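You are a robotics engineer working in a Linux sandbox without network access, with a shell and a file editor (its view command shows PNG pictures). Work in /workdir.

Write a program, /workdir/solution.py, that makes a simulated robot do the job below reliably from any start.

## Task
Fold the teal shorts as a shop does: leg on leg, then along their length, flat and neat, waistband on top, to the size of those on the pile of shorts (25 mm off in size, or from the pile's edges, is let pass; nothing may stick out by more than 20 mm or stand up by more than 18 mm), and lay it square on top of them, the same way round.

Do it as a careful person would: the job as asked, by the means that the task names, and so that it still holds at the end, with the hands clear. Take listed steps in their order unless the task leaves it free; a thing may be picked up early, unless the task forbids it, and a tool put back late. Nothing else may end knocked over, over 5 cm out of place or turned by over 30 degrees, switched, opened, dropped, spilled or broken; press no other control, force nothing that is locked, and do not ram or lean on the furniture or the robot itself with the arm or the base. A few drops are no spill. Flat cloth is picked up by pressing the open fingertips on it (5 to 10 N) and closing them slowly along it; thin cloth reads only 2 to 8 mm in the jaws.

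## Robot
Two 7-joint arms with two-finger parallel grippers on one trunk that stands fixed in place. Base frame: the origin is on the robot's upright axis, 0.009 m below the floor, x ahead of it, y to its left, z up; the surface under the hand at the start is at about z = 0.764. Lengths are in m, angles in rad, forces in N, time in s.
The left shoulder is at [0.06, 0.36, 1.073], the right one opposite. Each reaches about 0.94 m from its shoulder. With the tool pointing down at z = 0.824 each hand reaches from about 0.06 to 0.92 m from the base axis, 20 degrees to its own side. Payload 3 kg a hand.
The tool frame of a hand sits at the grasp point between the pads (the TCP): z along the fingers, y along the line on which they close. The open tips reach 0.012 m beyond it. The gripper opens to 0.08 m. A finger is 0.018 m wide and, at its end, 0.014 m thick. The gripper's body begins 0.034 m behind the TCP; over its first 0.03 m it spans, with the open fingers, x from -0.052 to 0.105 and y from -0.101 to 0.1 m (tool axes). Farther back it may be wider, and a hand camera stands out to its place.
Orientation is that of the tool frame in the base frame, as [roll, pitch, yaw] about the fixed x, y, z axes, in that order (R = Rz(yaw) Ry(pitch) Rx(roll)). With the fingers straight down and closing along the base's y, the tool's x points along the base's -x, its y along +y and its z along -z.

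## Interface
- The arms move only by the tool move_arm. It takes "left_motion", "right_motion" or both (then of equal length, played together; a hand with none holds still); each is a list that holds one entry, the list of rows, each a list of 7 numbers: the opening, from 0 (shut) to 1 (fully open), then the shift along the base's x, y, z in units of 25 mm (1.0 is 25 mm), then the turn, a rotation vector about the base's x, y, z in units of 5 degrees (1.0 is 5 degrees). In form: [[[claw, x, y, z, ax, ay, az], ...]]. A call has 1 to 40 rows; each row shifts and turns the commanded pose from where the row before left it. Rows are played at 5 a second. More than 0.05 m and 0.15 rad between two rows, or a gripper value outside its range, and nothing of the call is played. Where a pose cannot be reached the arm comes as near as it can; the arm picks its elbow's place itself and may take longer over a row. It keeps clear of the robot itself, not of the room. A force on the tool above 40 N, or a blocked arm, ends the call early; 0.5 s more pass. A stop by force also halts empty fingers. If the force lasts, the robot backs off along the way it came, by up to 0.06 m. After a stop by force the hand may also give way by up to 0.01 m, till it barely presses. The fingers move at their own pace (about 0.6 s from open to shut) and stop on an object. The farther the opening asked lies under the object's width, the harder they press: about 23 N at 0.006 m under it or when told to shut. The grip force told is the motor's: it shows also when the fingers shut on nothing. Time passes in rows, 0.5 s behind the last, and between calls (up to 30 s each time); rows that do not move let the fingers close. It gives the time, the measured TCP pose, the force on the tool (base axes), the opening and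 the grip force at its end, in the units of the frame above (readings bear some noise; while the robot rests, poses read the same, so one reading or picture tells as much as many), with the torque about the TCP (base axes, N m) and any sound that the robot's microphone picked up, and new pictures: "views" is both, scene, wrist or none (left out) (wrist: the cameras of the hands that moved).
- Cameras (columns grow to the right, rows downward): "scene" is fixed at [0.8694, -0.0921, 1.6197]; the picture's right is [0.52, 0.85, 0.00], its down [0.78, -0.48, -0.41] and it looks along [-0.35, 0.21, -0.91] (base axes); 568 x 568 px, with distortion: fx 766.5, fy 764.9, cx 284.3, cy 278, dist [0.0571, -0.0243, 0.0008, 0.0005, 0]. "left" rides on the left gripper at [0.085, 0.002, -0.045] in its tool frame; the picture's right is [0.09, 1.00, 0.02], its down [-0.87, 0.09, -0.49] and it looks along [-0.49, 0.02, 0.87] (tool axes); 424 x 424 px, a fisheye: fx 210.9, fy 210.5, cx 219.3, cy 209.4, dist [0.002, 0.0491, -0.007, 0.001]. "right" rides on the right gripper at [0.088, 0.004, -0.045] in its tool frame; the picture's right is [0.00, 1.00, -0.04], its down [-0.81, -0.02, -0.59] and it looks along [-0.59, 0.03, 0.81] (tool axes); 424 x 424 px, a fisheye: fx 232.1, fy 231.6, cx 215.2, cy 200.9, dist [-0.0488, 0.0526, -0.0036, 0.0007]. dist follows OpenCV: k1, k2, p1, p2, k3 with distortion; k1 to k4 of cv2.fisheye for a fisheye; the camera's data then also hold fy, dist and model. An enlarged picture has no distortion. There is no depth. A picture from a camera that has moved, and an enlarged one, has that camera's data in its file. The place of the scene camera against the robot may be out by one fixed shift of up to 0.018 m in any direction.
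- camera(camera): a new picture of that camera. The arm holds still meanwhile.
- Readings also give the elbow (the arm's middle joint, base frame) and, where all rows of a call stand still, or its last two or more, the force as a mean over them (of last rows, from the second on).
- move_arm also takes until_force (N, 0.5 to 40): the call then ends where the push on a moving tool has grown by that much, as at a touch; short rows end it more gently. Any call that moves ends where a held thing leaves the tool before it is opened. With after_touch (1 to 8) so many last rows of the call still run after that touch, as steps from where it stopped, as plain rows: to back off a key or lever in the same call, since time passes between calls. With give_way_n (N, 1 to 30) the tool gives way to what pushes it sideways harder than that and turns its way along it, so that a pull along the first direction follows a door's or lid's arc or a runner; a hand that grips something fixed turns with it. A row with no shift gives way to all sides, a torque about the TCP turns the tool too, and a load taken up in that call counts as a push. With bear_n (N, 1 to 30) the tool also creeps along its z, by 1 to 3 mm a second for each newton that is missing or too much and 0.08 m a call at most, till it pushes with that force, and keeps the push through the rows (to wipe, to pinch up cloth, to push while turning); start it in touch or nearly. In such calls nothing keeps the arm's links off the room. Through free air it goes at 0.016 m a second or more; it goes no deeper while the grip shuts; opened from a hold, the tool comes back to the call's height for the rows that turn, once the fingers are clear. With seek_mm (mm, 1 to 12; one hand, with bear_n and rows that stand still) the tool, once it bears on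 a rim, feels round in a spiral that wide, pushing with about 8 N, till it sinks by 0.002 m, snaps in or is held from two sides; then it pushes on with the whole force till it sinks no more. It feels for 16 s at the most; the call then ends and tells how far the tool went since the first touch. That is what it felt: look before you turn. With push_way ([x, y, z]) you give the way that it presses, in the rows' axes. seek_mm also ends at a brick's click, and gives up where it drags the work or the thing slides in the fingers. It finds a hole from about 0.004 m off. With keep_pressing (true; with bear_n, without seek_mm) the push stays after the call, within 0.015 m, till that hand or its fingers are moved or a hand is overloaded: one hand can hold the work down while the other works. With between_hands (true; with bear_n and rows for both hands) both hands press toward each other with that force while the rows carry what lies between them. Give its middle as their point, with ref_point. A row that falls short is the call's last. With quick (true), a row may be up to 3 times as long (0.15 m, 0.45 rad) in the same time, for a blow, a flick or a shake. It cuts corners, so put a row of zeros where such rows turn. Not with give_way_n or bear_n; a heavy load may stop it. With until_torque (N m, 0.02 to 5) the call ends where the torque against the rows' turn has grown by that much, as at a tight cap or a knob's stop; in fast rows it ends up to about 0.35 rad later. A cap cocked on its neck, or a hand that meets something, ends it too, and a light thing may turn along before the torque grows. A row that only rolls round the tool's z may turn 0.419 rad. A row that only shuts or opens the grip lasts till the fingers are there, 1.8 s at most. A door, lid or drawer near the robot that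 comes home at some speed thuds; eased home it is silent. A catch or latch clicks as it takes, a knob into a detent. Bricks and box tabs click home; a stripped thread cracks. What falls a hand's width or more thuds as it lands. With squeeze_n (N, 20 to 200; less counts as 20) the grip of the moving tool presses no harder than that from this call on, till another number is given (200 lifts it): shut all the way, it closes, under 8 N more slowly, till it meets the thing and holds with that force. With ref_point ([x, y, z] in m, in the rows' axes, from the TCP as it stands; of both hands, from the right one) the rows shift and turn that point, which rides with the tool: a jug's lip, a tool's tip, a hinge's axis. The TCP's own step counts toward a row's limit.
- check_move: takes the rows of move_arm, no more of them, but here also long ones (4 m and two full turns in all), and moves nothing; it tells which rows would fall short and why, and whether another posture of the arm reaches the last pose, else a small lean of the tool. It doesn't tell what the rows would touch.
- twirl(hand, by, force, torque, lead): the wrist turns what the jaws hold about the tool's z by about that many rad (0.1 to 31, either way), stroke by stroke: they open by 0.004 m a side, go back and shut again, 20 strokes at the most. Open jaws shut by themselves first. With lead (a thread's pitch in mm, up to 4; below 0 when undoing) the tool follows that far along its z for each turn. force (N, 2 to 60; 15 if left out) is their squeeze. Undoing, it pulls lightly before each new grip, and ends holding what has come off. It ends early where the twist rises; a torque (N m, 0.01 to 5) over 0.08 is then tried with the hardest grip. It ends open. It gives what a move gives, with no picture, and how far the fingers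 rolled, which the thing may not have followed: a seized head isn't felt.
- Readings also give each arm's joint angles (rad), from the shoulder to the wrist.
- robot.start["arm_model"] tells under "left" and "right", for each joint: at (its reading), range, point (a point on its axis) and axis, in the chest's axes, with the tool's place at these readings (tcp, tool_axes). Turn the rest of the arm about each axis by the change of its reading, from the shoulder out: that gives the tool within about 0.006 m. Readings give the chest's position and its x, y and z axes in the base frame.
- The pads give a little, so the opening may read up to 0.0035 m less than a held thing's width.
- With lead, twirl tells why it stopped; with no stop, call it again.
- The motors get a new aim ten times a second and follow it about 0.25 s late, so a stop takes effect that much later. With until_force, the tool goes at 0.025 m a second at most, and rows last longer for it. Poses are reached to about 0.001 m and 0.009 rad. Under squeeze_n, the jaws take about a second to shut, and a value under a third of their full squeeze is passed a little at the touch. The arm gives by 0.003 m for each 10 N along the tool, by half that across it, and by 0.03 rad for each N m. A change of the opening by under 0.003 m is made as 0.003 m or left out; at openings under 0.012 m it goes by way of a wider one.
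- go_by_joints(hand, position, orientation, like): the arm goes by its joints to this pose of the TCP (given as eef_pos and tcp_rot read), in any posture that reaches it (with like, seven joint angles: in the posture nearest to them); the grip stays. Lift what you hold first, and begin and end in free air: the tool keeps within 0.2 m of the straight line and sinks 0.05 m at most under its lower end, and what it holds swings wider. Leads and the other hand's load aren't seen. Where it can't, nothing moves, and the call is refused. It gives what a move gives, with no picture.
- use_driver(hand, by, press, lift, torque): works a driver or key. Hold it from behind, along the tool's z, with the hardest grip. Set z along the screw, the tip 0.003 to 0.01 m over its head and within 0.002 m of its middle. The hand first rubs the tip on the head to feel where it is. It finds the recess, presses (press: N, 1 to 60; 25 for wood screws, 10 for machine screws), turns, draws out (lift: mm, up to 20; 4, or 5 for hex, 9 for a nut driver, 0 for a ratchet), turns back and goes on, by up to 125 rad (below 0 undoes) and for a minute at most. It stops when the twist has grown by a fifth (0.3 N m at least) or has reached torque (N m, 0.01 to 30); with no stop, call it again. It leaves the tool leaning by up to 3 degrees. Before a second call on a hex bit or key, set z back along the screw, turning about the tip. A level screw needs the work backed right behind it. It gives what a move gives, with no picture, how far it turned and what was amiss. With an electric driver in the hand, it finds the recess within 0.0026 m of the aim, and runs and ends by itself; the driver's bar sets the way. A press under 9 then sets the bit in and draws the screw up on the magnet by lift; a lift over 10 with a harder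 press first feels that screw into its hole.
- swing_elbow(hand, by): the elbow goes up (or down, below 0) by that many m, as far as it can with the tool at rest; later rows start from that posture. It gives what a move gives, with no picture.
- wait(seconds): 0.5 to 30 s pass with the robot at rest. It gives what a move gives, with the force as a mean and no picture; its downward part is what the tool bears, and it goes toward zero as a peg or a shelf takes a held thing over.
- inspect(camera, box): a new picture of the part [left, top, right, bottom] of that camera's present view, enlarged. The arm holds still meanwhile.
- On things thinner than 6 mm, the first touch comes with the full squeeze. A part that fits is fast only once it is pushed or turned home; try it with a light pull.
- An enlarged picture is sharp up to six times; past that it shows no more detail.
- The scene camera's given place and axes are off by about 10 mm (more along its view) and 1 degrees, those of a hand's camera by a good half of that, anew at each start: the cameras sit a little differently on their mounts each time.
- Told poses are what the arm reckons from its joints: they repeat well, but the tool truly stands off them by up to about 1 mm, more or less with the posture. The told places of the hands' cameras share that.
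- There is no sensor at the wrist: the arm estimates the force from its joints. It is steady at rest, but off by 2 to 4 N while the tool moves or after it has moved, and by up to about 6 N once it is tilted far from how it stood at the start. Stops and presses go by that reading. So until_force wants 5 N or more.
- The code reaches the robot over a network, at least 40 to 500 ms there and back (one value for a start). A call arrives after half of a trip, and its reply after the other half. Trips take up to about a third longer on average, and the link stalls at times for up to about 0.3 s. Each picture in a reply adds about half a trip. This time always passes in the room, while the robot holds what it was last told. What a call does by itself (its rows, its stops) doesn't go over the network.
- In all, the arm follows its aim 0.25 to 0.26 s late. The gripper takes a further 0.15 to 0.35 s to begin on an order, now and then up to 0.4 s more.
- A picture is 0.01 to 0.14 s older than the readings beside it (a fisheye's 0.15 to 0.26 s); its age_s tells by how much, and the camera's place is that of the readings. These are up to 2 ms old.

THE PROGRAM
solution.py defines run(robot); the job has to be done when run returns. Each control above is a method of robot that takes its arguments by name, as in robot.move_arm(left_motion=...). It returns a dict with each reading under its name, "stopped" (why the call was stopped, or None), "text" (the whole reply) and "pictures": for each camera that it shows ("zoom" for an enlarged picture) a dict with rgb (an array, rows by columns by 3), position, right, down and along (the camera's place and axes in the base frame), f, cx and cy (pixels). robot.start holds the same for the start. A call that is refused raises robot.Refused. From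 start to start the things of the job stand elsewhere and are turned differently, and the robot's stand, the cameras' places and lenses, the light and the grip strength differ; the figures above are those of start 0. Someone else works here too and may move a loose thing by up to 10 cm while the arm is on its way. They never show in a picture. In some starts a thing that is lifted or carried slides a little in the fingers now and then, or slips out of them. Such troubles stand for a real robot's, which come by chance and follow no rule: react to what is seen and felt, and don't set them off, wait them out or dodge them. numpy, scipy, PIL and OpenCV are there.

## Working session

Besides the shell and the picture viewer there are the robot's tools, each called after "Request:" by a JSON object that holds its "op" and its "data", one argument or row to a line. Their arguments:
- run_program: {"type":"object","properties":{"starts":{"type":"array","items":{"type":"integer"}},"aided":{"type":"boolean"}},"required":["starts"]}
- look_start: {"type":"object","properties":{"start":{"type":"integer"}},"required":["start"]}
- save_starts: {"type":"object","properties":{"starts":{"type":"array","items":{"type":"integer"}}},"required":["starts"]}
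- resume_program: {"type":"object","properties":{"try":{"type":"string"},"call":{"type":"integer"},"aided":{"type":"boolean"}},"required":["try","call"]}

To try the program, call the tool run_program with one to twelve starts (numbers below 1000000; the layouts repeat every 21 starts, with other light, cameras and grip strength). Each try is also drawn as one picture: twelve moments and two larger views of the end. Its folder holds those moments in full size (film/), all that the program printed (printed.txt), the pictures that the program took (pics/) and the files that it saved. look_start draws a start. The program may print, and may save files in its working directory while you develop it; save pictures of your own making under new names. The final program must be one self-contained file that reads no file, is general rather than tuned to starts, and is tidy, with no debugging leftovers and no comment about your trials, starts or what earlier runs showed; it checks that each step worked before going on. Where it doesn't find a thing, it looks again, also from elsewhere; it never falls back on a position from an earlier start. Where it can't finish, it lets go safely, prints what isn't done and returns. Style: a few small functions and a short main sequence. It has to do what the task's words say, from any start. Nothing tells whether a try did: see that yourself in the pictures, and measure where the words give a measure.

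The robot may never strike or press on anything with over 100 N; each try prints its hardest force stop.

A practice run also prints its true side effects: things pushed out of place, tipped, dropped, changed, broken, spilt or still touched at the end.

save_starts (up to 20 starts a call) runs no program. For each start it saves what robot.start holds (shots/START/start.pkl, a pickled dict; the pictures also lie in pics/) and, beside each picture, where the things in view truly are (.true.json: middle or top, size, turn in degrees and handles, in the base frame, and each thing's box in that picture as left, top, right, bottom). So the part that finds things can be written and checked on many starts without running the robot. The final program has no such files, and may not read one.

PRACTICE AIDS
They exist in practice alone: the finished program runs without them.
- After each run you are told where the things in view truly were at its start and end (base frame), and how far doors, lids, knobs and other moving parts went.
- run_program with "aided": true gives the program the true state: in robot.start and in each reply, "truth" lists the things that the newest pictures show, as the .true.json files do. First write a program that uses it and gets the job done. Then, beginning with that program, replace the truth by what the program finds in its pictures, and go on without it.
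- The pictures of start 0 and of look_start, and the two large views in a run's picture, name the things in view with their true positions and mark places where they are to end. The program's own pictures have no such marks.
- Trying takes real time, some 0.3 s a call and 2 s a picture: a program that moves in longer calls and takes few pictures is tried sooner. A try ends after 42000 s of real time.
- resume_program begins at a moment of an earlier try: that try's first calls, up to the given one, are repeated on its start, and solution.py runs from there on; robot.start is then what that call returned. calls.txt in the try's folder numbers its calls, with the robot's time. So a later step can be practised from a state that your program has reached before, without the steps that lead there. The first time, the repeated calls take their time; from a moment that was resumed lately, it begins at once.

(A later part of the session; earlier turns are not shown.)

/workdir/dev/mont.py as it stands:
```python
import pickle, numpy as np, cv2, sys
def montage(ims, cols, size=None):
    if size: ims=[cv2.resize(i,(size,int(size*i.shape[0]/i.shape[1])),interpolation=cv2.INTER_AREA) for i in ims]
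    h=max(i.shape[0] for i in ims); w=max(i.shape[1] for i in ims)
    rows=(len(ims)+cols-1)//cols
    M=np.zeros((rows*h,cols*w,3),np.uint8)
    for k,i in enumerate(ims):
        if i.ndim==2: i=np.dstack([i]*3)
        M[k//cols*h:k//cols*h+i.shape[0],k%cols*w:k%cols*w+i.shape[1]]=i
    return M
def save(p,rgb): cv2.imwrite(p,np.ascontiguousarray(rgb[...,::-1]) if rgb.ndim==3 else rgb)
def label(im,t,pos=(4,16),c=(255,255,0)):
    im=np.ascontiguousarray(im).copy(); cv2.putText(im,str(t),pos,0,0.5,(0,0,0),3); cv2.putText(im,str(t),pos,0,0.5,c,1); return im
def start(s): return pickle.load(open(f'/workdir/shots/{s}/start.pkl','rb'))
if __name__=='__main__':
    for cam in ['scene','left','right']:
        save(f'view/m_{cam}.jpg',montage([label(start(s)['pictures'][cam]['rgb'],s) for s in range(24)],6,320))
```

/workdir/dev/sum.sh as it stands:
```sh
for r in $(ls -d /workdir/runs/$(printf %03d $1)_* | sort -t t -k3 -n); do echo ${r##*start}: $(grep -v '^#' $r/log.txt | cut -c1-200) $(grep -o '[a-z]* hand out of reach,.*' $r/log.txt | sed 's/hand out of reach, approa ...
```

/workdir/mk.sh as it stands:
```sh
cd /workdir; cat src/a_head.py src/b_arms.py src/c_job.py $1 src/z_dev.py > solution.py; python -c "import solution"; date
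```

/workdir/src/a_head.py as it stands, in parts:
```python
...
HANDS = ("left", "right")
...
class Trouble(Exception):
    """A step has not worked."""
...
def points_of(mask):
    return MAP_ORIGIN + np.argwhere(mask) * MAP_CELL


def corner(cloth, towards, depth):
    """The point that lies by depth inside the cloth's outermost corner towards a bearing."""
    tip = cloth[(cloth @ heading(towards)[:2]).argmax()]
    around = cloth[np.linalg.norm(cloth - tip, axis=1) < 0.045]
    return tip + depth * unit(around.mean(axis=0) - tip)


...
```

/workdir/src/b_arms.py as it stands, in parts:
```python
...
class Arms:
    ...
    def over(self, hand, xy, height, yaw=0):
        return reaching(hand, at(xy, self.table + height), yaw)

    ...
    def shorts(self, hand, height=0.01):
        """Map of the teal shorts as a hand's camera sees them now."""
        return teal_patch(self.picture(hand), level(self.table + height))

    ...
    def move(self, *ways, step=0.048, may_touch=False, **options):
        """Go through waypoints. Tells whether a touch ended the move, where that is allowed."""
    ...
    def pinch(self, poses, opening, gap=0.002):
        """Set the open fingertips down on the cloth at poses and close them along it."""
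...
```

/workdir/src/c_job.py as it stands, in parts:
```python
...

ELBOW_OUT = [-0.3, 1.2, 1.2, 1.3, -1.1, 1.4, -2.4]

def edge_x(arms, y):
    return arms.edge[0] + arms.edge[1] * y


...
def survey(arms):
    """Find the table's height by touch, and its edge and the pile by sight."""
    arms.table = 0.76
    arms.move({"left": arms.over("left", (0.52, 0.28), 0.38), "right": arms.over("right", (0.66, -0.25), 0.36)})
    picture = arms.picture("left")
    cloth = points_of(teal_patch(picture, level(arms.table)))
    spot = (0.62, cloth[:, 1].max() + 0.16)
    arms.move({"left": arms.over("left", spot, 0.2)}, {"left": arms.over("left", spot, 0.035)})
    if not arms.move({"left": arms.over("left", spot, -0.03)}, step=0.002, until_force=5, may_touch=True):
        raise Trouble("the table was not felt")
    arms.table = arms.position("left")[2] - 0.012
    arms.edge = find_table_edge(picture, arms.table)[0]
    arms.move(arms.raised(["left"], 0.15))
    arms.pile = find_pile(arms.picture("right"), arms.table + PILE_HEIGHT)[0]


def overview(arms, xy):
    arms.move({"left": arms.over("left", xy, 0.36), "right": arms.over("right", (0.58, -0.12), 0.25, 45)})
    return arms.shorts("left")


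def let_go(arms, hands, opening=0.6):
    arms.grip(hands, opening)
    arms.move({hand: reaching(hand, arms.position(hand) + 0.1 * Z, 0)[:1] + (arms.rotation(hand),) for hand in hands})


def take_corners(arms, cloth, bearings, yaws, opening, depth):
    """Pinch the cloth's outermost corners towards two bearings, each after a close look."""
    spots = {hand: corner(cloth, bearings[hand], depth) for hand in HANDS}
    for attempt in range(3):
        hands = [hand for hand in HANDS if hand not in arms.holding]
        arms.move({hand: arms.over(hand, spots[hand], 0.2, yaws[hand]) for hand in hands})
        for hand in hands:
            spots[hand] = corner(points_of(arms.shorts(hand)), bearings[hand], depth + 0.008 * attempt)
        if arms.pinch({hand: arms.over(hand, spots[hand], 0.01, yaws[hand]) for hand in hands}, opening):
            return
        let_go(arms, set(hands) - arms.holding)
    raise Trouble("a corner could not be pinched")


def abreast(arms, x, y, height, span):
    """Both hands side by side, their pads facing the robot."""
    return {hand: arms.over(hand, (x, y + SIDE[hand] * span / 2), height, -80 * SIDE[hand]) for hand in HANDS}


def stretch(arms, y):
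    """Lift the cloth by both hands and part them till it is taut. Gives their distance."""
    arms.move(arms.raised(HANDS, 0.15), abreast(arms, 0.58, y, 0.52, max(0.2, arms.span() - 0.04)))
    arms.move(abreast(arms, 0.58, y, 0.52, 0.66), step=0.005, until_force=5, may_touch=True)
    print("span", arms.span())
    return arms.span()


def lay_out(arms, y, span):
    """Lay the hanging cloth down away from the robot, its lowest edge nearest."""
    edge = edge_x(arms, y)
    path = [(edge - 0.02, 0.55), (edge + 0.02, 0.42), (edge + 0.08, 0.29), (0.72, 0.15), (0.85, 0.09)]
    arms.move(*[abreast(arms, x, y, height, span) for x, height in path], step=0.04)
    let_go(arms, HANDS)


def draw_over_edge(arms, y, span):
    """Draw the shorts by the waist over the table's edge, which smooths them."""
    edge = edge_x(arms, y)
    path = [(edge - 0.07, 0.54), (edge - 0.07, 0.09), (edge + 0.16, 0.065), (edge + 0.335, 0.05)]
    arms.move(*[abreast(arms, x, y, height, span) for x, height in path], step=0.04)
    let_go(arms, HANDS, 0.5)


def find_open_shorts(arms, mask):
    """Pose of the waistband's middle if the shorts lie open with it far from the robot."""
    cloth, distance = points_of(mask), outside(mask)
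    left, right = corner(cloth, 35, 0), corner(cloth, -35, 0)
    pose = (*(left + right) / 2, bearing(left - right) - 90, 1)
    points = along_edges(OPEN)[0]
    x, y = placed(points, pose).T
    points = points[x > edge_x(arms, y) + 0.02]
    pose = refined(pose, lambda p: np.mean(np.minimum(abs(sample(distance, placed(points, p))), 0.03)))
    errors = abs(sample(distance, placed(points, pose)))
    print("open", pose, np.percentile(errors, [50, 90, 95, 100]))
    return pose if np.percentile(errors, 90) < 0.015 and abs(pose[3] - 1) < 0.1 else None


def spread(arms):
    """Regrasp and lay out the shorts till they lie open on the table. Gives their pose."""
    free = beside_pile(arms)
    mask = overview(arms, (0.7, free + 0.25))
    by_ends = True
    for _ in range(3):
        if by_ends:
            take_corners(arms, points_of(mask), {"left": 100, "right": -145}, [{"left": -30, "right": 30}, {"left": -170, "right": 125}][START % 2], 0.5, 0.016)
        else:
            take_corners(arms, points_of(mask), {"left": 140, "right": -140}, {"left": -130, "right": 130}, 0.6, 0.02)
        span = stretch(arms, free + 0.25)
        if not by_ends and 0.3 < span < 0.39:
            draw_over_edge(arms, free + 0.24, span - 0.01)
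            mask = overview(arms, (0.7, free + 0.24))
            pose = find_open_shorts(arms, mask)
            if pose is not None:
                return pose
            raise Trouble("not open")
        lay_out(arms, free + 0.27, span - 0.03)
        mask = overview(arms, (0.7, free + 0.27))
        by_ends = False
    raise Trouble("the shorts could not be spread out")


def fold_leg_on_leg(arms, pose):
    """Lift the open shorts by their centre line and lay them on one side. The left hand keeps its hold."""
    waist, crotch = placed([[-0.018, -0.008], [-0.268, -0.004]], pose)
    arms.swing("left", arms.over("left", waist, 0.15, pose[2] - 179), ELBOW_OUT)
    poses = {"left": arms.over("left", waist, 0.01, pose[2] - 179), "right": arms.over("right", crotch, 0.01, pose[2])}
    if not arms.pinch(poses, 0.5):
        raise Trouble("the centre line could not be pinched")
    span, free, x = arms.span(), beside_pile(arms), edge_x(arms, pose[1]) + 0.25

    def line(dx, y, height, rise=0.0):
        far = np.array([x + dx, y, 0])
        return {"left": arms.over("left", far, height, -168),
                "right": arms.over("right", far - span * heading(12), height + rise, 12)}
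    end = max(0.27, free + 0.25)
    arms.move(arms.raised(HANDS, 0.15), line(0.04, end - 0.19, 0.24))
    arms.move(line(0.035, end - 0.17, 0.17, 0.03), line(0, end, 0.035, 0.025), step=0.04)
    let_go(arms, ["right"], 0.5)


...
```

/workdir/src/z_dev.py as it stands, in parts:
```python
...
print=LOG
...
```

View /workdir/view/a.jpg

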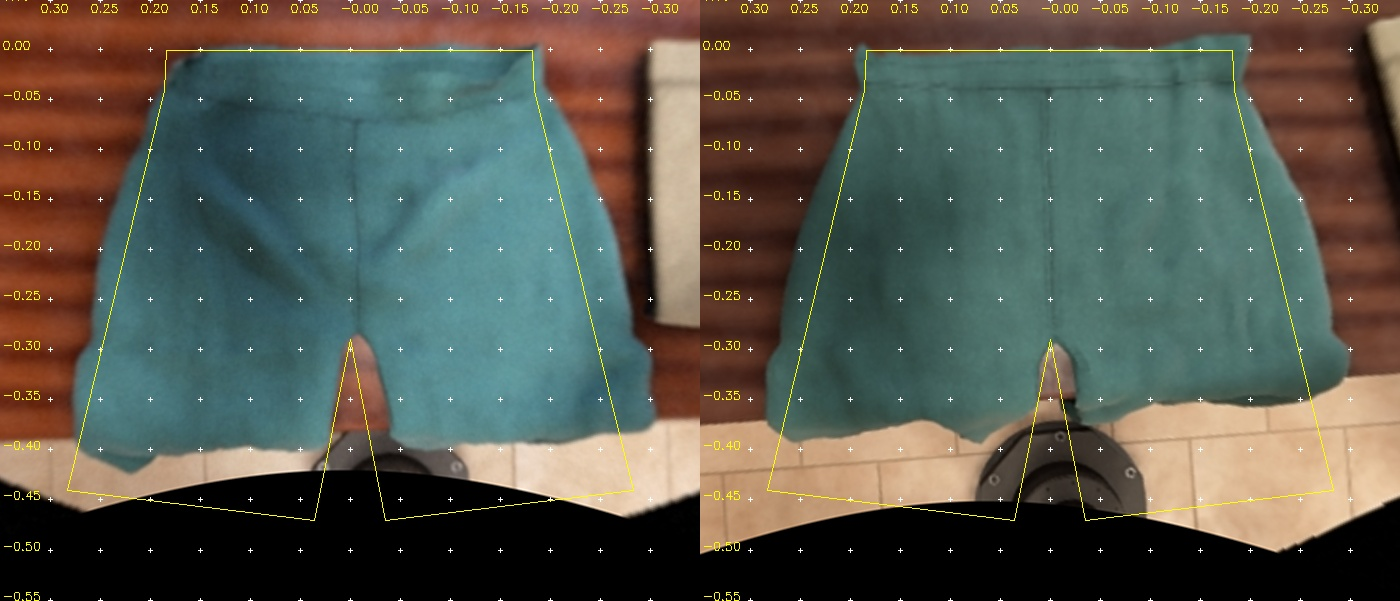

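```bash
cd /workdir && python - <<'E'
s=open('src/a_head.py').read()
a=s.index('OPEN = '); b=s.index('PILE_HEIGHT')
s=s[:a]+'''HALF = np.array([[0, -0.19], [-0.04, -0.19], [-0.15, -0.243], [-0.3, -0.282],
                 [-0.44, -0.295], [-0.47, -0.04], [-0.32, -0.02], [-0.29, -0.003]])
OPEN = np.r_[HALF, HALF[::-1] * [1, -1]]
'''+s[b:]
open('src/a_head.py','w').write(s)
s=open('src/c_job.py').read()
a=s.index('def take_corners'); b=s.index('def abreast')
s=s[:a]+'''def on_table(arms, mask):
    cloth = points_of(mask)
    return cloth[cloth[:, 0] > edge_x(arms, cloth[:, 1]) + 0.025]


def take_corners(arms, mask, hold):
    """Pinch two outer corners of the cloth, each after a close look."""
    def spot(hand, seen, deeper=0.0):
        towards, _, aside = hold[hand]
        return corner(on_table(arms, seen), towards, 0.018 + deeper) + [0, aside]
    spots = {hand: spot(hand, mask) for hand in HANDS}
    for attempt in range(3):
        hands = [hand for hand in HANDS if hand not in arms.holding]
        arms.move({hand: arms.over(hand, spots[hand], 0.2, hold[hand][1]) for hand in hands})
        spots.update({hand: spot(hand, arms.shorts(hand), 0.008 * attempt) for hand in hands})
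        if arms.pinch({hand: arms.over(hand, spots[hand], 0.01, hold[hand][1]) for hand in hands}, 0.55):
            return
        let_go(arms, set(hands) - arms.holding)
    raise Trouble("a corner could not be pinched")


def legs_nearest(cloth):
    """Whether the cloth's near side has a gap as between two legs."""
    left, right = corner(cloth, 135, 0), corner(cloth, -135, 0)
    line = np.linspace(left, right, 40)[5:-5]
    return max(cloth[abs(cloth[:, 1] - y) < 0.004, 0].min() - x for x, y in line) > 0.06


'''+s[b:]
a=s.index('def lay_out'); b=s.index('def find_open_shorts')
s=s[:a]+'''def draw_over_edge(arms, y, span, whole):
    """Draw the hanging cloth over the table's edge, which smooths it: the whole of it, or its upper part."""
    edge = edge_x(arms, y)
    path = [(edge - 0.07, 0.54), (edge - 0.07, 0.09), (edge + 0.16, 0.07)]
    path += [(0.8, 0.09), (0.86, 0.19), (0.86, 0.1)] if whole else [(edge + 0.32, 0.05)]
    arms.move(*[abreast(arms, x, y, height, span) for x, height in path], step=0.04)
    let_go(arms, HANDS, 0.5)


'''+s[b:]
a=s.index('    mask = overview(arms, (0.7, free + 0.25))'); b=s.index('def fold_leg_on_leg')
s=s[:a]+'''    mask, hold = overview(arms, (0.65, free + 0.25)), ENDS
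    for _ in range(4):
        print("HOLD", {id(ENDS): "ends", id(HEMS): "hems", id(WAIST): "waist"}[id(hold)])
        take_corners(arms, mask, hold)
        span = stretch(arms, free + 0.25)
        if hold is WAIST and 0.29 < span < 0.38:
            draw_over_edge(arms, free + 0.24, span - 0.01, whole=False)
        else:
            draw_over_edge(arms, free + 0.27, span * (0.95 if hold is ENDS else 0.85), whole=True)
        mask = overview(arms, (0.65, free + 0.25))
        pose = find_open_shorts(arms, mask)
        if pose is not None:
            return pose
        hold = HEMS if legs_nearest(on_table(arms, mask)) else WAIST
    raise Trouble("the shorts could not be spread out")


'''+s[b:]
s=s.replace('''ELBOW_OUT =''','''# Ways to take the cloth, for each hand: bearing of its corner, its yaw, and a shift along y.
ENDS = {"left": (100, -30, 0), "right": (-145, 30, 0)}
HEMS = {"left": (120, -130, 0), "right": (-120, 130, 0)}
WAIST = {"left": (143, -90, -0.012), "right": (-143, 90, 0.012)}
ELBOW_OUT =''',1)
s=s.replace('print("open", pose, np.percentile(errors, [50, 90, 95, 100]))','print("open", pose[3], np.percentile(errors, [50, 90, 100]))')
open('src/c_job.py','w').write(s)
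E
sh mk.sh
```

```text
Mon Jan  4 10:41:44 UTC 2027
```

Request:
{"op": "run_program", "data": {
  "starts": [0,1,2,3,4,5,8,12,13,15,17,18],
  "aided": true
}}

```text
start 0: the program ran to its end; ended at 128 s after 52 calls; force stops 0; side effects: teal shorts is still touched; picture: runs/038_start0/film.png
truly, at the start (base frame, m): teal shorts middle [0.714, 0.171, 0.796], its own corners (two of the hem, then the upper outer ends) [[0.661, 0.204, 0.765], [0.694, 0.098, 0.765], [0.673, 0.078, 0.789], [0.618, 0.202, 0.768]], the middle of its top edge [0.716, 0.085, 0.809], 19% lying open; folded beige shorts middle [0.74, -0.243, 0.787]; folded blue shorts middle [0.736, -0.25, 0.771]
truly, at the end (base frame, m): teal shorts middle [0.514, 0.032, 0.819], its own corners (two of the hem, then the upper outer ends) [[0.484, -0.001, 0.647], [0.425, -0.029, 0.673], [0.715, -0.029, 0.787], [0.554, 0.209, 0.779]], the middle of its top edge [0.655, 0.106, 0.777], 28% lying open; folded beige shorts middle [0.74, -0.243, 0.787]; folded blue shorts middle [0.736, -0.25, 0.771]

start 1: the program ran to its end; ended at 162 s after 67 calls; force stops 0; side effects: none; picture: runs/038_start1/film.png
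truly, at the start (base frame, m): teal shorts middle [0.695, 0.125, 0.778], its own corners (two of the hem, then the upper outer ends) [[0.644, 0.16, 0.747], [0.673, 0.052, 0.747], [0.651, 0.033, 0.772], [0.601, 0.159, 0.751]], the middle of its top edge [0.694, 0.039, 0.791], 19% lying open; folded beige shorts middle [0.712, -0.297, 0.769]; folded blue shorts middle [0.708, -0.304, 0.754]
truly, at the end (base frame, m): teal shorts middle [0.676, -0.249, 0.792], its own corners (two of the hem, then the upper outer ends) [[0.666, -0.144, 0.767], [0.766, -0.383, 0.778], [0.809, -0.344, 0.818], [0.668, -0.295, 0.786]], the middle of its top edge [0.669, -0.45, 0.79], 30% lying open; folded beige shorts middle [0.712, -0.296, 0.768]; folded blue shorts middle [0.708, -0.304, 0.753]

start 2: the program ran to its end; ended at 29 s after 15 calls; force stops 0; side effects: teal shorts is still touched; picture: runs/038_start2/film.png
truly, at the start (base frame, m): teal shorts middle [0.72, 0.203, 0.794], its own corners (two of the hem, then the upper outer ends) [[0.67, 0.241, 0.763], [0.694, 0.132, 0.763], [0.671, 0.114, 0.788], [0.627, 0.242, 0.767]], the middle of its top edge [0.714, 0.117, 0.808], 19% lying open; folded beige shorts middle [0.72, -0.212, 0.785]; folded blue shorts middle [0.715, -0.218, 0.77]
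truly, at the end (base frame, m): teal shorts middle [0.71, 0.198, 0.808], its own corners (two of the hem, then the upper outer ends) [[0.67, 0.244, 0.764], [0.676, 0.124, 0.763], [0.648, 0.119, 0.792], [0.592, 0.283, 0.818]], the middle of its top edge [0.687, 0.125, 0.803], 20% lying open; folded beige shorts middle [0.72, -0.212, 0.785]; folded blue shorts middle [0.715, -0.218, 0.77]

start 3: the program ran to its end; ended at 42 s after 30 calls; force stops 0; side effects: teal shorts is still touched; picture: runs/038_start3/film.png
truly, at the start (base frame, m): teal shorts middle [0.692, 0.186, 0.792], its own corners (two of the hem, then the upper outer ends) [[0.642, 0.224, 0.761], [0.665, 0.115, 0.761], [0.643, 0.097, 0.785], [0.599, 0.226, 0.764]], the middle of its top edge [0.686, 0.1, 0.805], 19% lying open; folded beige shorts middle [0.673, -0.227, 0.783]; folded blue shorts middle [0.669, -0.233, 0.768]
truly, at the end (base frame, m): teal shorts middle [0.692, 0.186, 0.789], its own corners (two of the hem, then the upper outer ends) [[0.643, 0.224, 0.761], [0.665, 0.115, 0.761], [0.643, 0.098, 0.784], [0.6, 0.227, 0.761]], the middle of its top edge [0.685, 0.1, 0.805], 20% lying open; folded beige shorts middle [0.673, -0.227, 0.783]; folded blue shorts middle [0.669, -0.233, 0.768]

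start 4: the program ran to its end; ended at 80 s after 43 calls; force stops 0; side effects: teal shorts is still touched; picture: runs/038_start4/film.png
truly, at the start (base frame, m): teal shorts middle [0.704, 0.277, 0.777], its own corners (two of the hem, then the upper outer ends) [[0.652, 0.312, 0.746], [0.682, 0.205, 0.747], [0.66, 0.186, 0.771], [0.609, 0.311, 0.75]], the middle of its top edge [0.703, 0.191, 0.791], 19% lying open; folded beige shorts middle [0.724, -0.132, 0.768]; folded blue shorts middle [0.72, -0.138, 0.753]
truly, at the end (base frame, m): teal shorts middle [0.853, 0.321, 0.766], its own corners (two of the hem, then the upper outer ends) [[0.807, 0.581, 0.766], [0.914, 0.052, 0.76], [0.923, 0.155, 0.759], [0.769, 0.46, 0.769]], the middle of its top edge [0.833, 0.305, 0.794], 34% lying open; folded beige shorts middle [0.724, -0.132, 0.768]; folded blue shorts middle [0.72, -0.138, 0.753]; sparkling water jug middle [1.18, 0.582, 0.81], turned 5.0 degrees

start 5: the program ran to its end; ended at 159 s after 60 calls; force stops 0; side effects: none; picture: runs/038_start5/film.png
truly, at the start (base frame, m): teal shorts middle [0.698, 0.176, 0.777], its own corners (two of the hem, then the upper outer ends) [[0.652, 0.218, 0.747], [0.665, 0.108, 0.747], [0.641, 0.092, 0.771], [0.61, 0.224, 0.75]], the middle of its top edge [0.684, 0.091, 0.791], 19% lying open; folded beige shorts middle [0.662, -0.231, 0.769]; folded blue shorts middle [0.656, -0.236, 0.753]
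truly, at the end (base frame, m): teal shorts middle [0.836, 0.225, 0.753], its own corners (two of the hem, then the upper outer ends) [[0.792, 0.488, 0.767], [0.896, -0.066, 0.747], [0.673, 0.048, 0.749], [0.705, 0.415, 0.759]], the middle of its top edge [0.664, 0.234, 0.747], 56% lying open; folded beige shorts middle [0.662, -0.23, 0.769]; folded blue shorts middle [0.656, -0.236, 0.753]

start 8: the program ran to its end; ended at 65 s after 28 calls; force stops 0; side effects: teal shorts is still touched; picture: runs/038_start8/film.png
truly, at the start (base frame, m): teal shorts middle [0.713, 0.218, 0.792], its own corners (two of the hem, then the upper outer ends) [[0.666, 0.26, 0.761], [0.682, 0.149, 0.761], [0.658, 0.133, 0.785], [0.624, 0.265, 0.764]], the middle of its top edge [0.701, 0.133, 0.805], 19% lying open; folded beige shorts middle [0.656, -0.197, 0.783]; folded blue shorts middle [0.651, -0.202, 0.767]
truly, at the end (base frame, m): teal shorts middle [0.854, 0.231, 0.79], its own corners (two of the hem, then the upper outer ends) [[0.867, 0.505, 0.761], [0.821, -0.078, 0.774], [0.882, 0.061, 0.78], [0.81, 0.408, 0.77]], the middle of its top edge [0.844, 0.229, 0.812], 34% lying open; folded beige shorts middle [0.657, -0.197, 0.783]; folded blue shorts middle [0.651, -0.202, 0.767]; sparkling water jug middle [1.225, 0.458, 0.825], turned -2.0 degrees

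start 12: the program ran to its end; ended at 62 s after 28 calls; force stops 0; side effects: teal shorts is still touched; picture: runs/038_start12/film.png
truly, at the start (base frame, m): teal shorts middle [0.661, 0.285, 0.785], its own corners (two of the hem, then the upper outer ends) [[0.61, 0.321, 0.754], [0.637, 0.213, 0.754], [0.615, 0.194, 0.778], [0.567, 0.321, 0.757]], the middle of its top edge [0.658, 0.199, 0.798], 19% lying open; folded beige shorts middle [0.646, -0.132, 0.776]; folded blue shorts middle [0.642, -0.139, 0.76]
truly, at the end (base frame, m): teal shorts middle [0.88, 0.307, 0.783], its own corners (two of the hem, then the upper outer ends) [[0.827, 0.568, 0.773], [0.85, 0.023, 0.759], [0.869, 0.214, 0.83], [0.854, 0.481, 0.786]], the middle of its top edge [0.857, 0.304, 0.797], 35% lying open; folded beige shorts middle [0.646, -0.132, 0.776]; folded blue shorts middle [0.642, -0.139, 0.76]; sparkling water jug middle [1.145, 0.576, 0.818], turned 4.0 degrees; juice jug middle [1.192, -0.162, 0.818], turned 4.0 degrees

start 13: the program ran to its end; ended at 73 s after 43 calls; force stops 0; side effects: teal shorts is still touched; picture: runs/038_start13/film.png
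truly, at the start (base frame, m): teal shorts middle [0.708, 0.164, 0.794], its own corners (two of the hem, then the upper outer ends) [[0.66, 0.205, 0.763], [0.677, 0.095, 0.763], [0.654, 0.078, 0.787], [0.618, 0.209, 0.766]], the middle of its top edge [0.697, 0.079, 0.807], 19% lying open; folded beige shorts middle [0.678, -0.238, 0.785]; folded blue shorts middle [0.673, -0.244, 0.77]
truly, at the end (base frame, m): teal shorts middle [0.871, 0.249, 0.778], its own corners (two of the hem, then the upper outer ends) [[0.871, 0.413, 0.802], [0.861, 0.056, 0.764], [0.764, 0.198, 0.77], [0.915, 0.374, 0.795]], the middle of its top edge [0.822, 0.223, 0.789], 35% lying open; folded beige shorts middle [0.678, -0.238, 0.785]; folded blue shorts middle [0.673, -0.244, 0.77]

start 15: the program ran to its end; ended at 29 s after 15 calls; force stops 0; side effects: teal shorts is still touched; picture: runs/038_start15/film.png
truly, at the start (base frame, m): teal shorts middle [0.735, 0.173, 0.785], its own corners (two of the hem, then the upper outer ends) [[0.682, 0.207, 0.754], [0.714, 0.1, 0.754], [0.693, 0.081, 0.779], [0.639, 0.205, 0.758]], the middle of its top edge [0.736, 0.087, 0.799], 19% lying open; folded beige shorts middle [0.762, -0.229, 0.776]; folded blue shorts middle [0.758, -0.235, 0.761]
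truly, at the end (base frame, m): teal shorts middle [0.723, 0.174, 0.805], its own corners (two of the hem, then the upper outer ends) [[0.644, 0.254, 0.759], [0.708, 0.093, 0.754], [0.681, 0.078, 0.781], [0.622, 0.239, 0.784]], the middle of its top edge [0.724, 0.086, 0.794], 19% lying open; folded beige shorts middle [0.762, -0.229, 0.776]; folded blue shorts middle [0.758, -0.235, 0.761]

start 17: the program ran to its end; ended at 145 s after 60 calls; force stops 0; side effects: none; picture: runs/038_start17/film.png
truly, at the start (base frame, m): teal shorts middle [0.727, 0.288, 0.784], its own corners (two of the hem, then the upper outer ends) [[0.674, 0.322, 0.753], [0.706, 0.215, 0.753], [0.685, 0.196, 0.778], [0.631, 0.32, 0.757]], the middle of its top edge [0.728, 0.202, 0.797], 19% lying open; folded beige shorts middle [0.738, -0.134, 0.775]; folded blue shorts middle [0.733, -0.14, 0.76]
truly, at the end (base frame, m): teal shorts middle [0.847, 0.276, 0.76], its own corners (two of the hem, then the upper outer ends) [[0.839, 0.586, 0.777], [0.834, 0.012, 0.795], [0.708, 0.072, 0.761], [0.688, 0.448, 0.768]], the middle of its top edge [0.686, 0.262, 0.754], 58% lying open; folded beige shorts middle [0.738, -0.133, 0.775]; folded blue shorts middle [0.733, -0.14, 0.76]

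start 18: the program ran to its end; ended at 161 s after 67 calls; force stops 0; side effects: none; picture: runs/038_start18/film.png
truly, at the start (base frame, m): teal shorts middle [0.738, 0.183, 0.781], its own corners (two of the hem, then the upper outer ends) [[0.692, 0.226, 0.75], [0.705, 0.115, 0.75], [0.681, 0.1, 0.774], [0.65, 0.232, 0.753]], the middle of its top edge [0.724, 0.098, 0.794], 19% lying open; folded beige shorts middle [0.682, -0.231, 0.772]; folded blue shorts middle [0.677, -0.237, 0.756]
truly, at the end (base frame, m): teal shorts middle [0.773, 0.241, 0.756], its own corners (two of the hem, then the upper outer ends) [[0.891, 0.515, 0.75], [0.843, -0.07, 0.762], [0.541, 0.111, 0.765], [0.647, 0.441, 0.75]], the middle of its top edge [0.59, 0.298, 0.757], 58% lying open; folded beige shorts middle [0.682, -0.231, 0.772]; folded blue shorts middle [0.677, -0.237, 0.756]
```

```bash
cd /workdir; sh dev/sum.sh 38; python dev/ev.py 38 'f=overview' 'sl=slice(1,9)' res=0.003 cols=6 'y=(-0.15,0.65)' 'x=(0.38,0.98)'
```

```text
0: HOLD ends span 0.53 open 0.37 [0.017, 0.055, 0.076] HOLD waist span 0.606 open 0.698 [0.021, 0.081, 0.119] HOLD waist span 0.33 open 0.943 [0.002, 0.006, 0.009] EXC [('run', 487), ('fold_leg_on_leg', 443), ('move', 269)] Trouble('the cloth slipped out of the fingers')
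1: HOLD ends span 0.531 open 0.084 [0.009, 0.035, 0.037] HOLD waist span 0.607 open 0.806 [0.031, 0.087, 0.14] HOLD waist span 0.334 open 0.927 [0.003, 0.007, 0.015] corner [0.038, -0.196] 95.731 waist span 0.18
2: HOLD ends EXC [('run', 487), ('spread', 416), ('stretch', 380), ('move', 269)] Trouble('the cloth slipped out of the fingers')
3: HOLD ends EXC [('run', 487), ('spread', 415), ('take_corners', 363)] Trouble('a corner could not be pinched')
4: HOLD ends span 0.496 open 0.866 [0.071, 0.192, 0.227] HOLD waist EXC [('run', 487), ('spread', 415), ('take_corners', 363)] Trouble('a corner could not be pinched')
5: HOLD ends span 0.523 open 1.012 [0.164, 0.286, 0.312] HOLD waist span 0.604 open 0.634 [0.025, 0.077, 0.096] HOLD waist span 0.336 open 0.874 [0.003, 0.01, 0.02] HOLD waist span 0.522 open 0.589 [0.014, 0.079, 0.106] EXC [('run', 487), ('spread', 426)] Trouble('the shorts could not be spread out')
8: HOLD ends span 0.524 open 0.44 [0.01, 0.054, 0.085] HOLD waist EXC [('run', 487), ('spread', 416), ('stretch', 380), ('move', 269)] Trouble('the cloth slipped out of the fingers')
12: HOLD ends span 0.506 open 1.036 [0.143, 0.29, 0.308] HOLD waist EXC [('run', 487), ('spread', 416), ('stretch', 380), ('move', 269)] Trouble('the cloth slipped out of the fingers')
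13: HOLD ends span 0.295 open 0.731 [0.014, 0.061, 0.12] HOLD waist EXC [('run', 487), ('spread', 415), ('take_corners', 363)] Trouble('a corner could not be pinched')
15: HOLD ends EXC [('run', 487), ('spread', 416), ('stretch', 380), ('move', 269)] Trouble('the cloth slipped out of the fingers')
17: HOLD ends span 0.512 open 0.922 [0.059, 0.191, 0.224] HOLD waist span 0.629 open 0.694 [0.021, 0.086, 0.113] HOLD waist span 0.331 open 0.899 [0.002, 0.007, 0.022] HOLD waist span 0.535 open 0.592 [0.018, 0.082, 0.103] EXC [('run', 487), ('spread', 426)] Trouble('the shorts could not be spread out')
18: HOLD ends span 0.514 open 0.015 [0.002, 0.004, 0.004] HOLD waist span 0.515 open 1.084 [0.154, 0.297, 0.341] HOLD waist span 0.462 open 0.754 [0.024, 0.084, 0.127] HOLD waist span 0.604 open 0.857 [0.031, 0.109, 0.146] EXC [('run', 487), ('spread', 426)] Trouble('the shorts could not be spread out')
```

View /workdir/view/a.jpg

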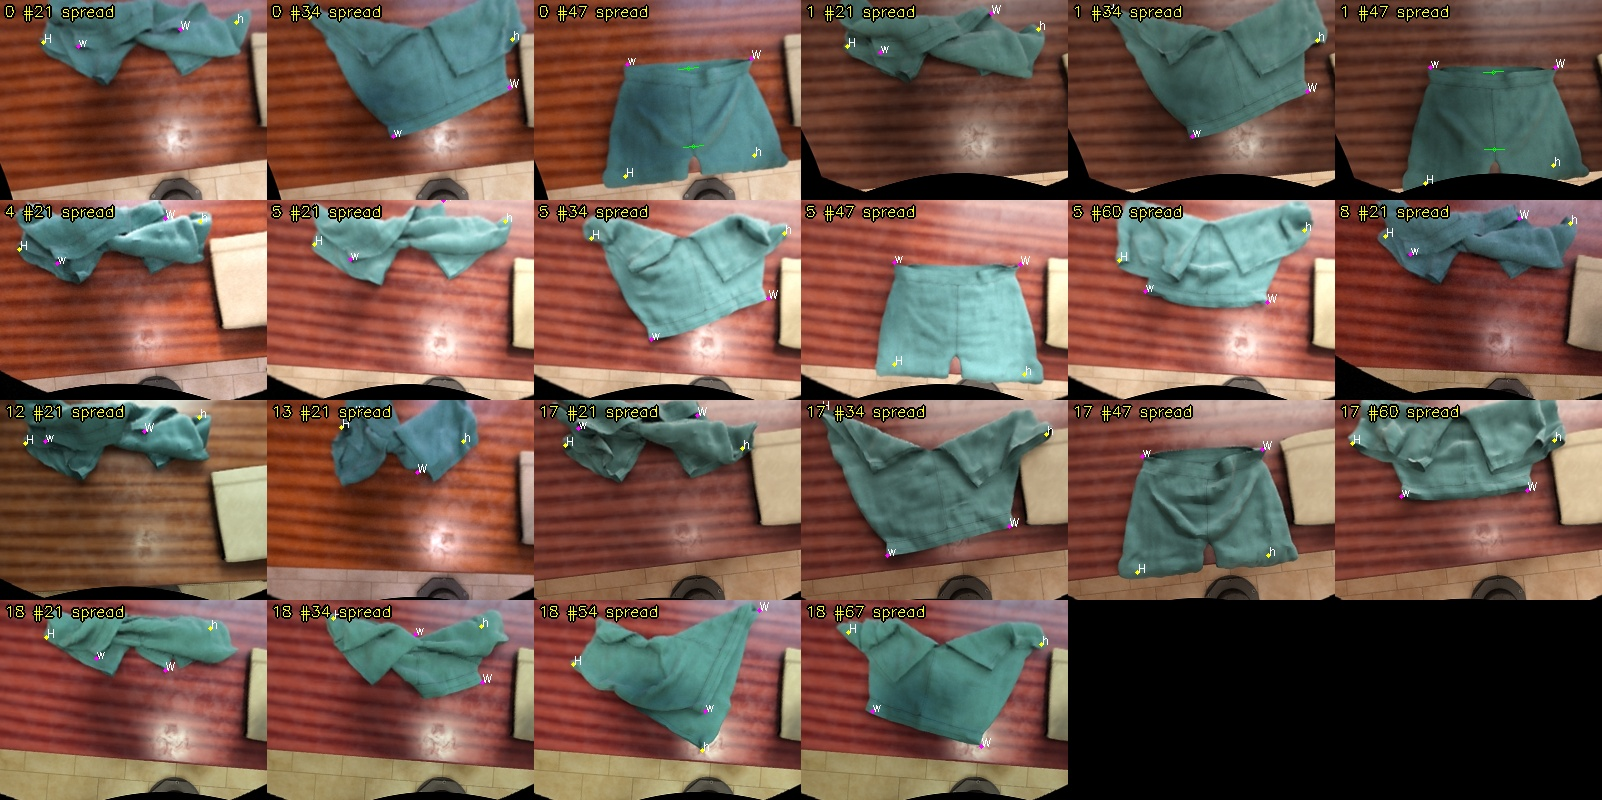

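```bash
cd /workdir && cat mk.sh && cat src/a_head.py
```

```text
cd /workdir; cat src/a_head.py src/b_arms.py src/c_job.py $1 src/z_dev.py > solution.py; python -c "import solution"; date
"""Fold the teal shorts and lay them on the pile of folded shorts."""
import cv2
import numpy as np
from scipy.ndimage import distance_transform_edt, map_coordinates
from scipy.optimize import minimize
from scipy.spatial.transform import Rotation

HANDS = ("left", "right")
OTHER = {"left": "right", "right": "left"}
SIDE = {"left": 1, "right": -1}
X, Y, Z = np.eye(3)
DOWN = Rotation.from_matrix([[-1, 0, 0], [0, 1, 0], [0, 0, -1]])

# Top views are maps of the table: rows run along x, columns along y.
MAP_ORIGIN, MAP_CELL, MAP_SHAPE = np.array([0.24, -0.66]), 0.003, (300, 500)

# Outline of folded shorts: along the centre fold towards the waistband, and to the left.
FOLDED = np.array([[0, 0], [0.265, 0], [0.265, -0.185], [0.197, -0.203],
                   [0.197, -0.283], [0.182, -0.3], [0, -0.272]])
# Outline of open shorts from the middle of the waistband, in the same directions.
HALF = np.array([[0, -0.19], [-0.04, -0.19], [-0.15, -0.243], [-0.3, -0.282],
                 [-0.44, -0.295], [-0.47, -0.04], [-0.32, -0.02], [-0.29, -0.003]])
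OPEN = np.r_[HALF, HALF[::-1] * [1, -1]]
PILE_HEIGHT = 0.031


class Trouble(Exception):
    """A step has not worked."""


# ---------------------------------------------------------------- geometry

def unit(v):
    return np.asarray(v, float) / (np.linalg.norm(v) + 1e-12)


def heading(degrees):
    return np.array([np.cos(np.radians(degrees)), np.sin(np.radians(degrees)), 0])


def bearing(v):
    return np.degrees(np.arctan2(v[1], v[0]))


def at(xy, z):
    return np.array([xy[0], xy[1], z])


def tool(yaw, lean=0, towards=0):
    """Fingers down, turned by yaw, their tips leaning towards a bearing (degrees)."""
    tilt = Rotation.from_rotvec(np.radians(lean) * heading(towards - 90))
    return tilt * Rotation.from_euler("z", yaw, degrees=True) * DOWN


def placed(points, pose):
    """Plane points after a pose (x, y, turn in degrees, scale)."""
    axes = np.array([heading(pose[2])[:2], heading(pose[2] + 90)[:2]])
    return np.asarray(pose[:2]) + pose[3] * np.asarray(points) @ axes


def along_edges(polygon, spacing=0.006):
    """Points along a clockwise polygon and the inward normal at each."""
    points, normals = [], []
    for a, b in zip(polygon, np.roll(polygon, -1, axis=0)):
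        count = max(1, int(np.linalg.norm(b - a) / spacing))
        points += [a + (b - a) * (k + 0.5) / count for k in range(count)]
        normals += [unit(b - a)[::-1] * [1, -1]] * count
    return np.array(points), np.array(normals)


def refined(pose, cost):
    """The pose of least cost near a first guess."""
    simplex = [pose, *pose + np.diag([0.005, 0.005, 2, 0.02])]
    return minimize(cost, pose, method="Nelder-Mead", options={"initial_simplex": simplex, "maxfev": 150}).x


# ---------------------------------------------------------------- seeing

def project(picture, points):
    """Pixels at which points of the base frame show in a hand camera's picture."""
    offset = np.asarray(points, float) - picture["position"]
    x, y, z = (offset @ picture[axis] for axis in ("right", "down", "along"))
    radius = np.hypot(x, y) + 1e-9
    angle = np.arctan2(radius, z)
    stretch = angle * np.polyval([*picture["dist"][::-1], 1], angle ** 2) / radius
    pixels = np.stack([x * stretch * picture["f"] + picture["cx"],
                       y * stretch * picture["fy"] + picture["cy"]], axis=-1)
    return np.where(angle[..., None] < 1.05, pixels, -99).astype(np.float32)


def level(z):
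    """The map's points at height z."""
    xy = MAP_ORIGIN + np.moveaxis(np.indices(MAP_SHAPE), 0, -1) * MAP_CELL
    return np.dstack([xy, np.full(MAP_SHAPE, z)])


def colours(picture, grid):
    """Log colours that a picture shows at a grid of points, and where they are known."""
    pixels = project(picture, grid)
    rgb = cv2.GaussianBlur(np.asarray(picture["rgb"], np.float32), (0, 0), 0.7)
    known = ((pixels > 2) & (pixels < np.array(rgb.shape[1::-1]) - 3)).all(axis=-1)
    view = cv2.remap(rgb, pixels, None, cv2.INTER_LINEAR)
    return np.log(view + 12), known & (view.max(axis=-1) > 8)


def sample(image, xy):
    cells = np.moveaxis((np.asarray(xy)[..., :2] - MAP_ORIGIN) / MAP_CELL, -1, 0)
    return map_coordinates(np.asarray(image, np.float32), cells, order=1)


def paling(picture, z, blur):
    """Maps of how sharply the view grows paler along x and along y, each within 1."""
    view, known = colours(picture, level(z))
    slopes = np.array(np.gradient(cv2.GaussianBlur(view @ [-0.5, 1, 0.5], (0, 0), blur)))
    known = cv2.erode(known.astype(np.uint8), np.ones((11, 11)))
    return (known * slopes / (np.hypot(*slopes) + 0.08 / blur)).astype(np.float32)


def edge_fit(slopes, points, normals, pose):
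    """How well an outline at a pose lies on edges that are paler inside."""
    where, inward = placed(points, pose), placed(normals, (0, 0, pose[2], 1))
    return np.mean(sum(sample(slopes[k], where) * inward[:, k] for k in (0, 1)))


def find_pile(picture, z):
    """Pose of the folded outline in a picture, and the quality of the fit."""
    points, normals = along_edges(FOLDED)
    coarse, fine = paling(picture, z, 2.0), paling(picture, z, 0.8)
    guesses = []
    for turn in range(-44, 45, 4):
        where, inward = placed(points, (0, 0, turn, 1)), placed(normals, (0, 0, turn, 1))
        cells = np.round((where - where.min(axis=0)) / MAP_CELL).astype(int)
        stencil = np.zeros((*cells.max(axis=0) + 1, 2), np.float32)
        stencil[tuple(cells.T)] = inward
        score = cv2.matchTemplate(np.dstack(coarse), stencil, cv2.TM_CCORR)
        corner = MAP_ORIGIN + MAP_CELL * np.array(np.unravel_index(score.argmax(), score.shape))
        guesses.append((score.max(), *corner - where.min(axis=0), turn, 1))
    pose = refined(max(guesses)[1:], lambda p: -edge_fit(coarse, points, normals, p))
    pose = refined(pose, lambda p: -edge_fit(fine, points, normals, p))
    return pose, edge_fit(fine, points, normals, pose)


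def find_table_edge(picture, z):
    """The table's near edge as x = offset + slope * y, and its contrast."""
    view, known = colours(picture, level(z))
    xs = np.arange(0.27, 0.68, MAP_CELL)
    ys = picture["position"][1] + np.arange(-0.25, 0.25, 0.01)
    lines = []
    for slope in np.arange(-0.24, 0.241, 0.015):
        where = np.dstack(np.broadcast_arrays(xs[:, None] + slope * (ys - ys.mean()), ys))
        pale = np.where(sample(known, where) > 0.99, sample(view @ [-0.5, 1, 0.5], where), np.nan)
        steps = [np.nan_to_num(np.roll(pale, k, axis=0) - np.roll(pale, -k, axis=0)) for k in (1, 2, 5, 9)]
        contrast = np.median(np.min(steps[1:], axis=0) + steps[0], axis=1)[9:-9]
        lines.append((contrast.max(), xs[9 + contrast.argmax()] - slope * ys.mean(), slope))
    contrast, offset, slope = max(lines)
    return (offset, slope), contrast


def teal_patch(picture, grid):
    """Which points of a grid show the picture's largest teal patch."""
    view, known = colours(picture, grid)
    green, blue = view[..., 1] - view[..., 0], view[..., 2] - view[..., 1]
    hue = known & (green + blue > 0.03) & (blue < 0.8 * green + 0.1)
    sure = hue & (green > 0.12)
    if sure.sum() < 100:
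        return np.zeros_like(sure)
    teal = (hue & (green > max(0.04, np.median(green[sure]) - 0.26))).astype(np.uint8)
    teal = cv2.morphologyEx(teal, cv2.MORPH_OPEN, cv2.getStructuringElement(cv2.MORPH_CROSS, (3, 3)))
    teal = cv2.morphologyEx(teal, cv2.MORPH_CLOSE, np.ones((3, 3)))
    patches = cv2.findContours(teal, cv2.RETR_EXTERNAL, cv2.CHAIN_APPROX_NONE)[0]
    return cv2.drawContours(0 * teal, sorted(patches, key=cv2.contourArea)[-1:], -1, 1, -1) > 0


def points_of(mask):
    return MAP_ORIGIN + np.argwhere(mask) * MAP_CELL


def corner(cloth, towards, depth):
    """The point that lies by depth inside the cloth's outermost corner towards a bearing."""
    tip = cloth[(cloth @ heading(towards)[:2]).argmax()]
    around = cloth[np.linalg.norm(cloth - tip, axis=1) < 0.045]
    return tip + depth * unit(around.mean(axis=0) - tip)


def outside(mask):
    """Map of the distance to a patch's outline, below zero inside it."""
    return MAP_CELL * np.where(mask, 0.5 - distance_transform_edt(mask), distance_transform_edt(~mask) - 0.5)
```

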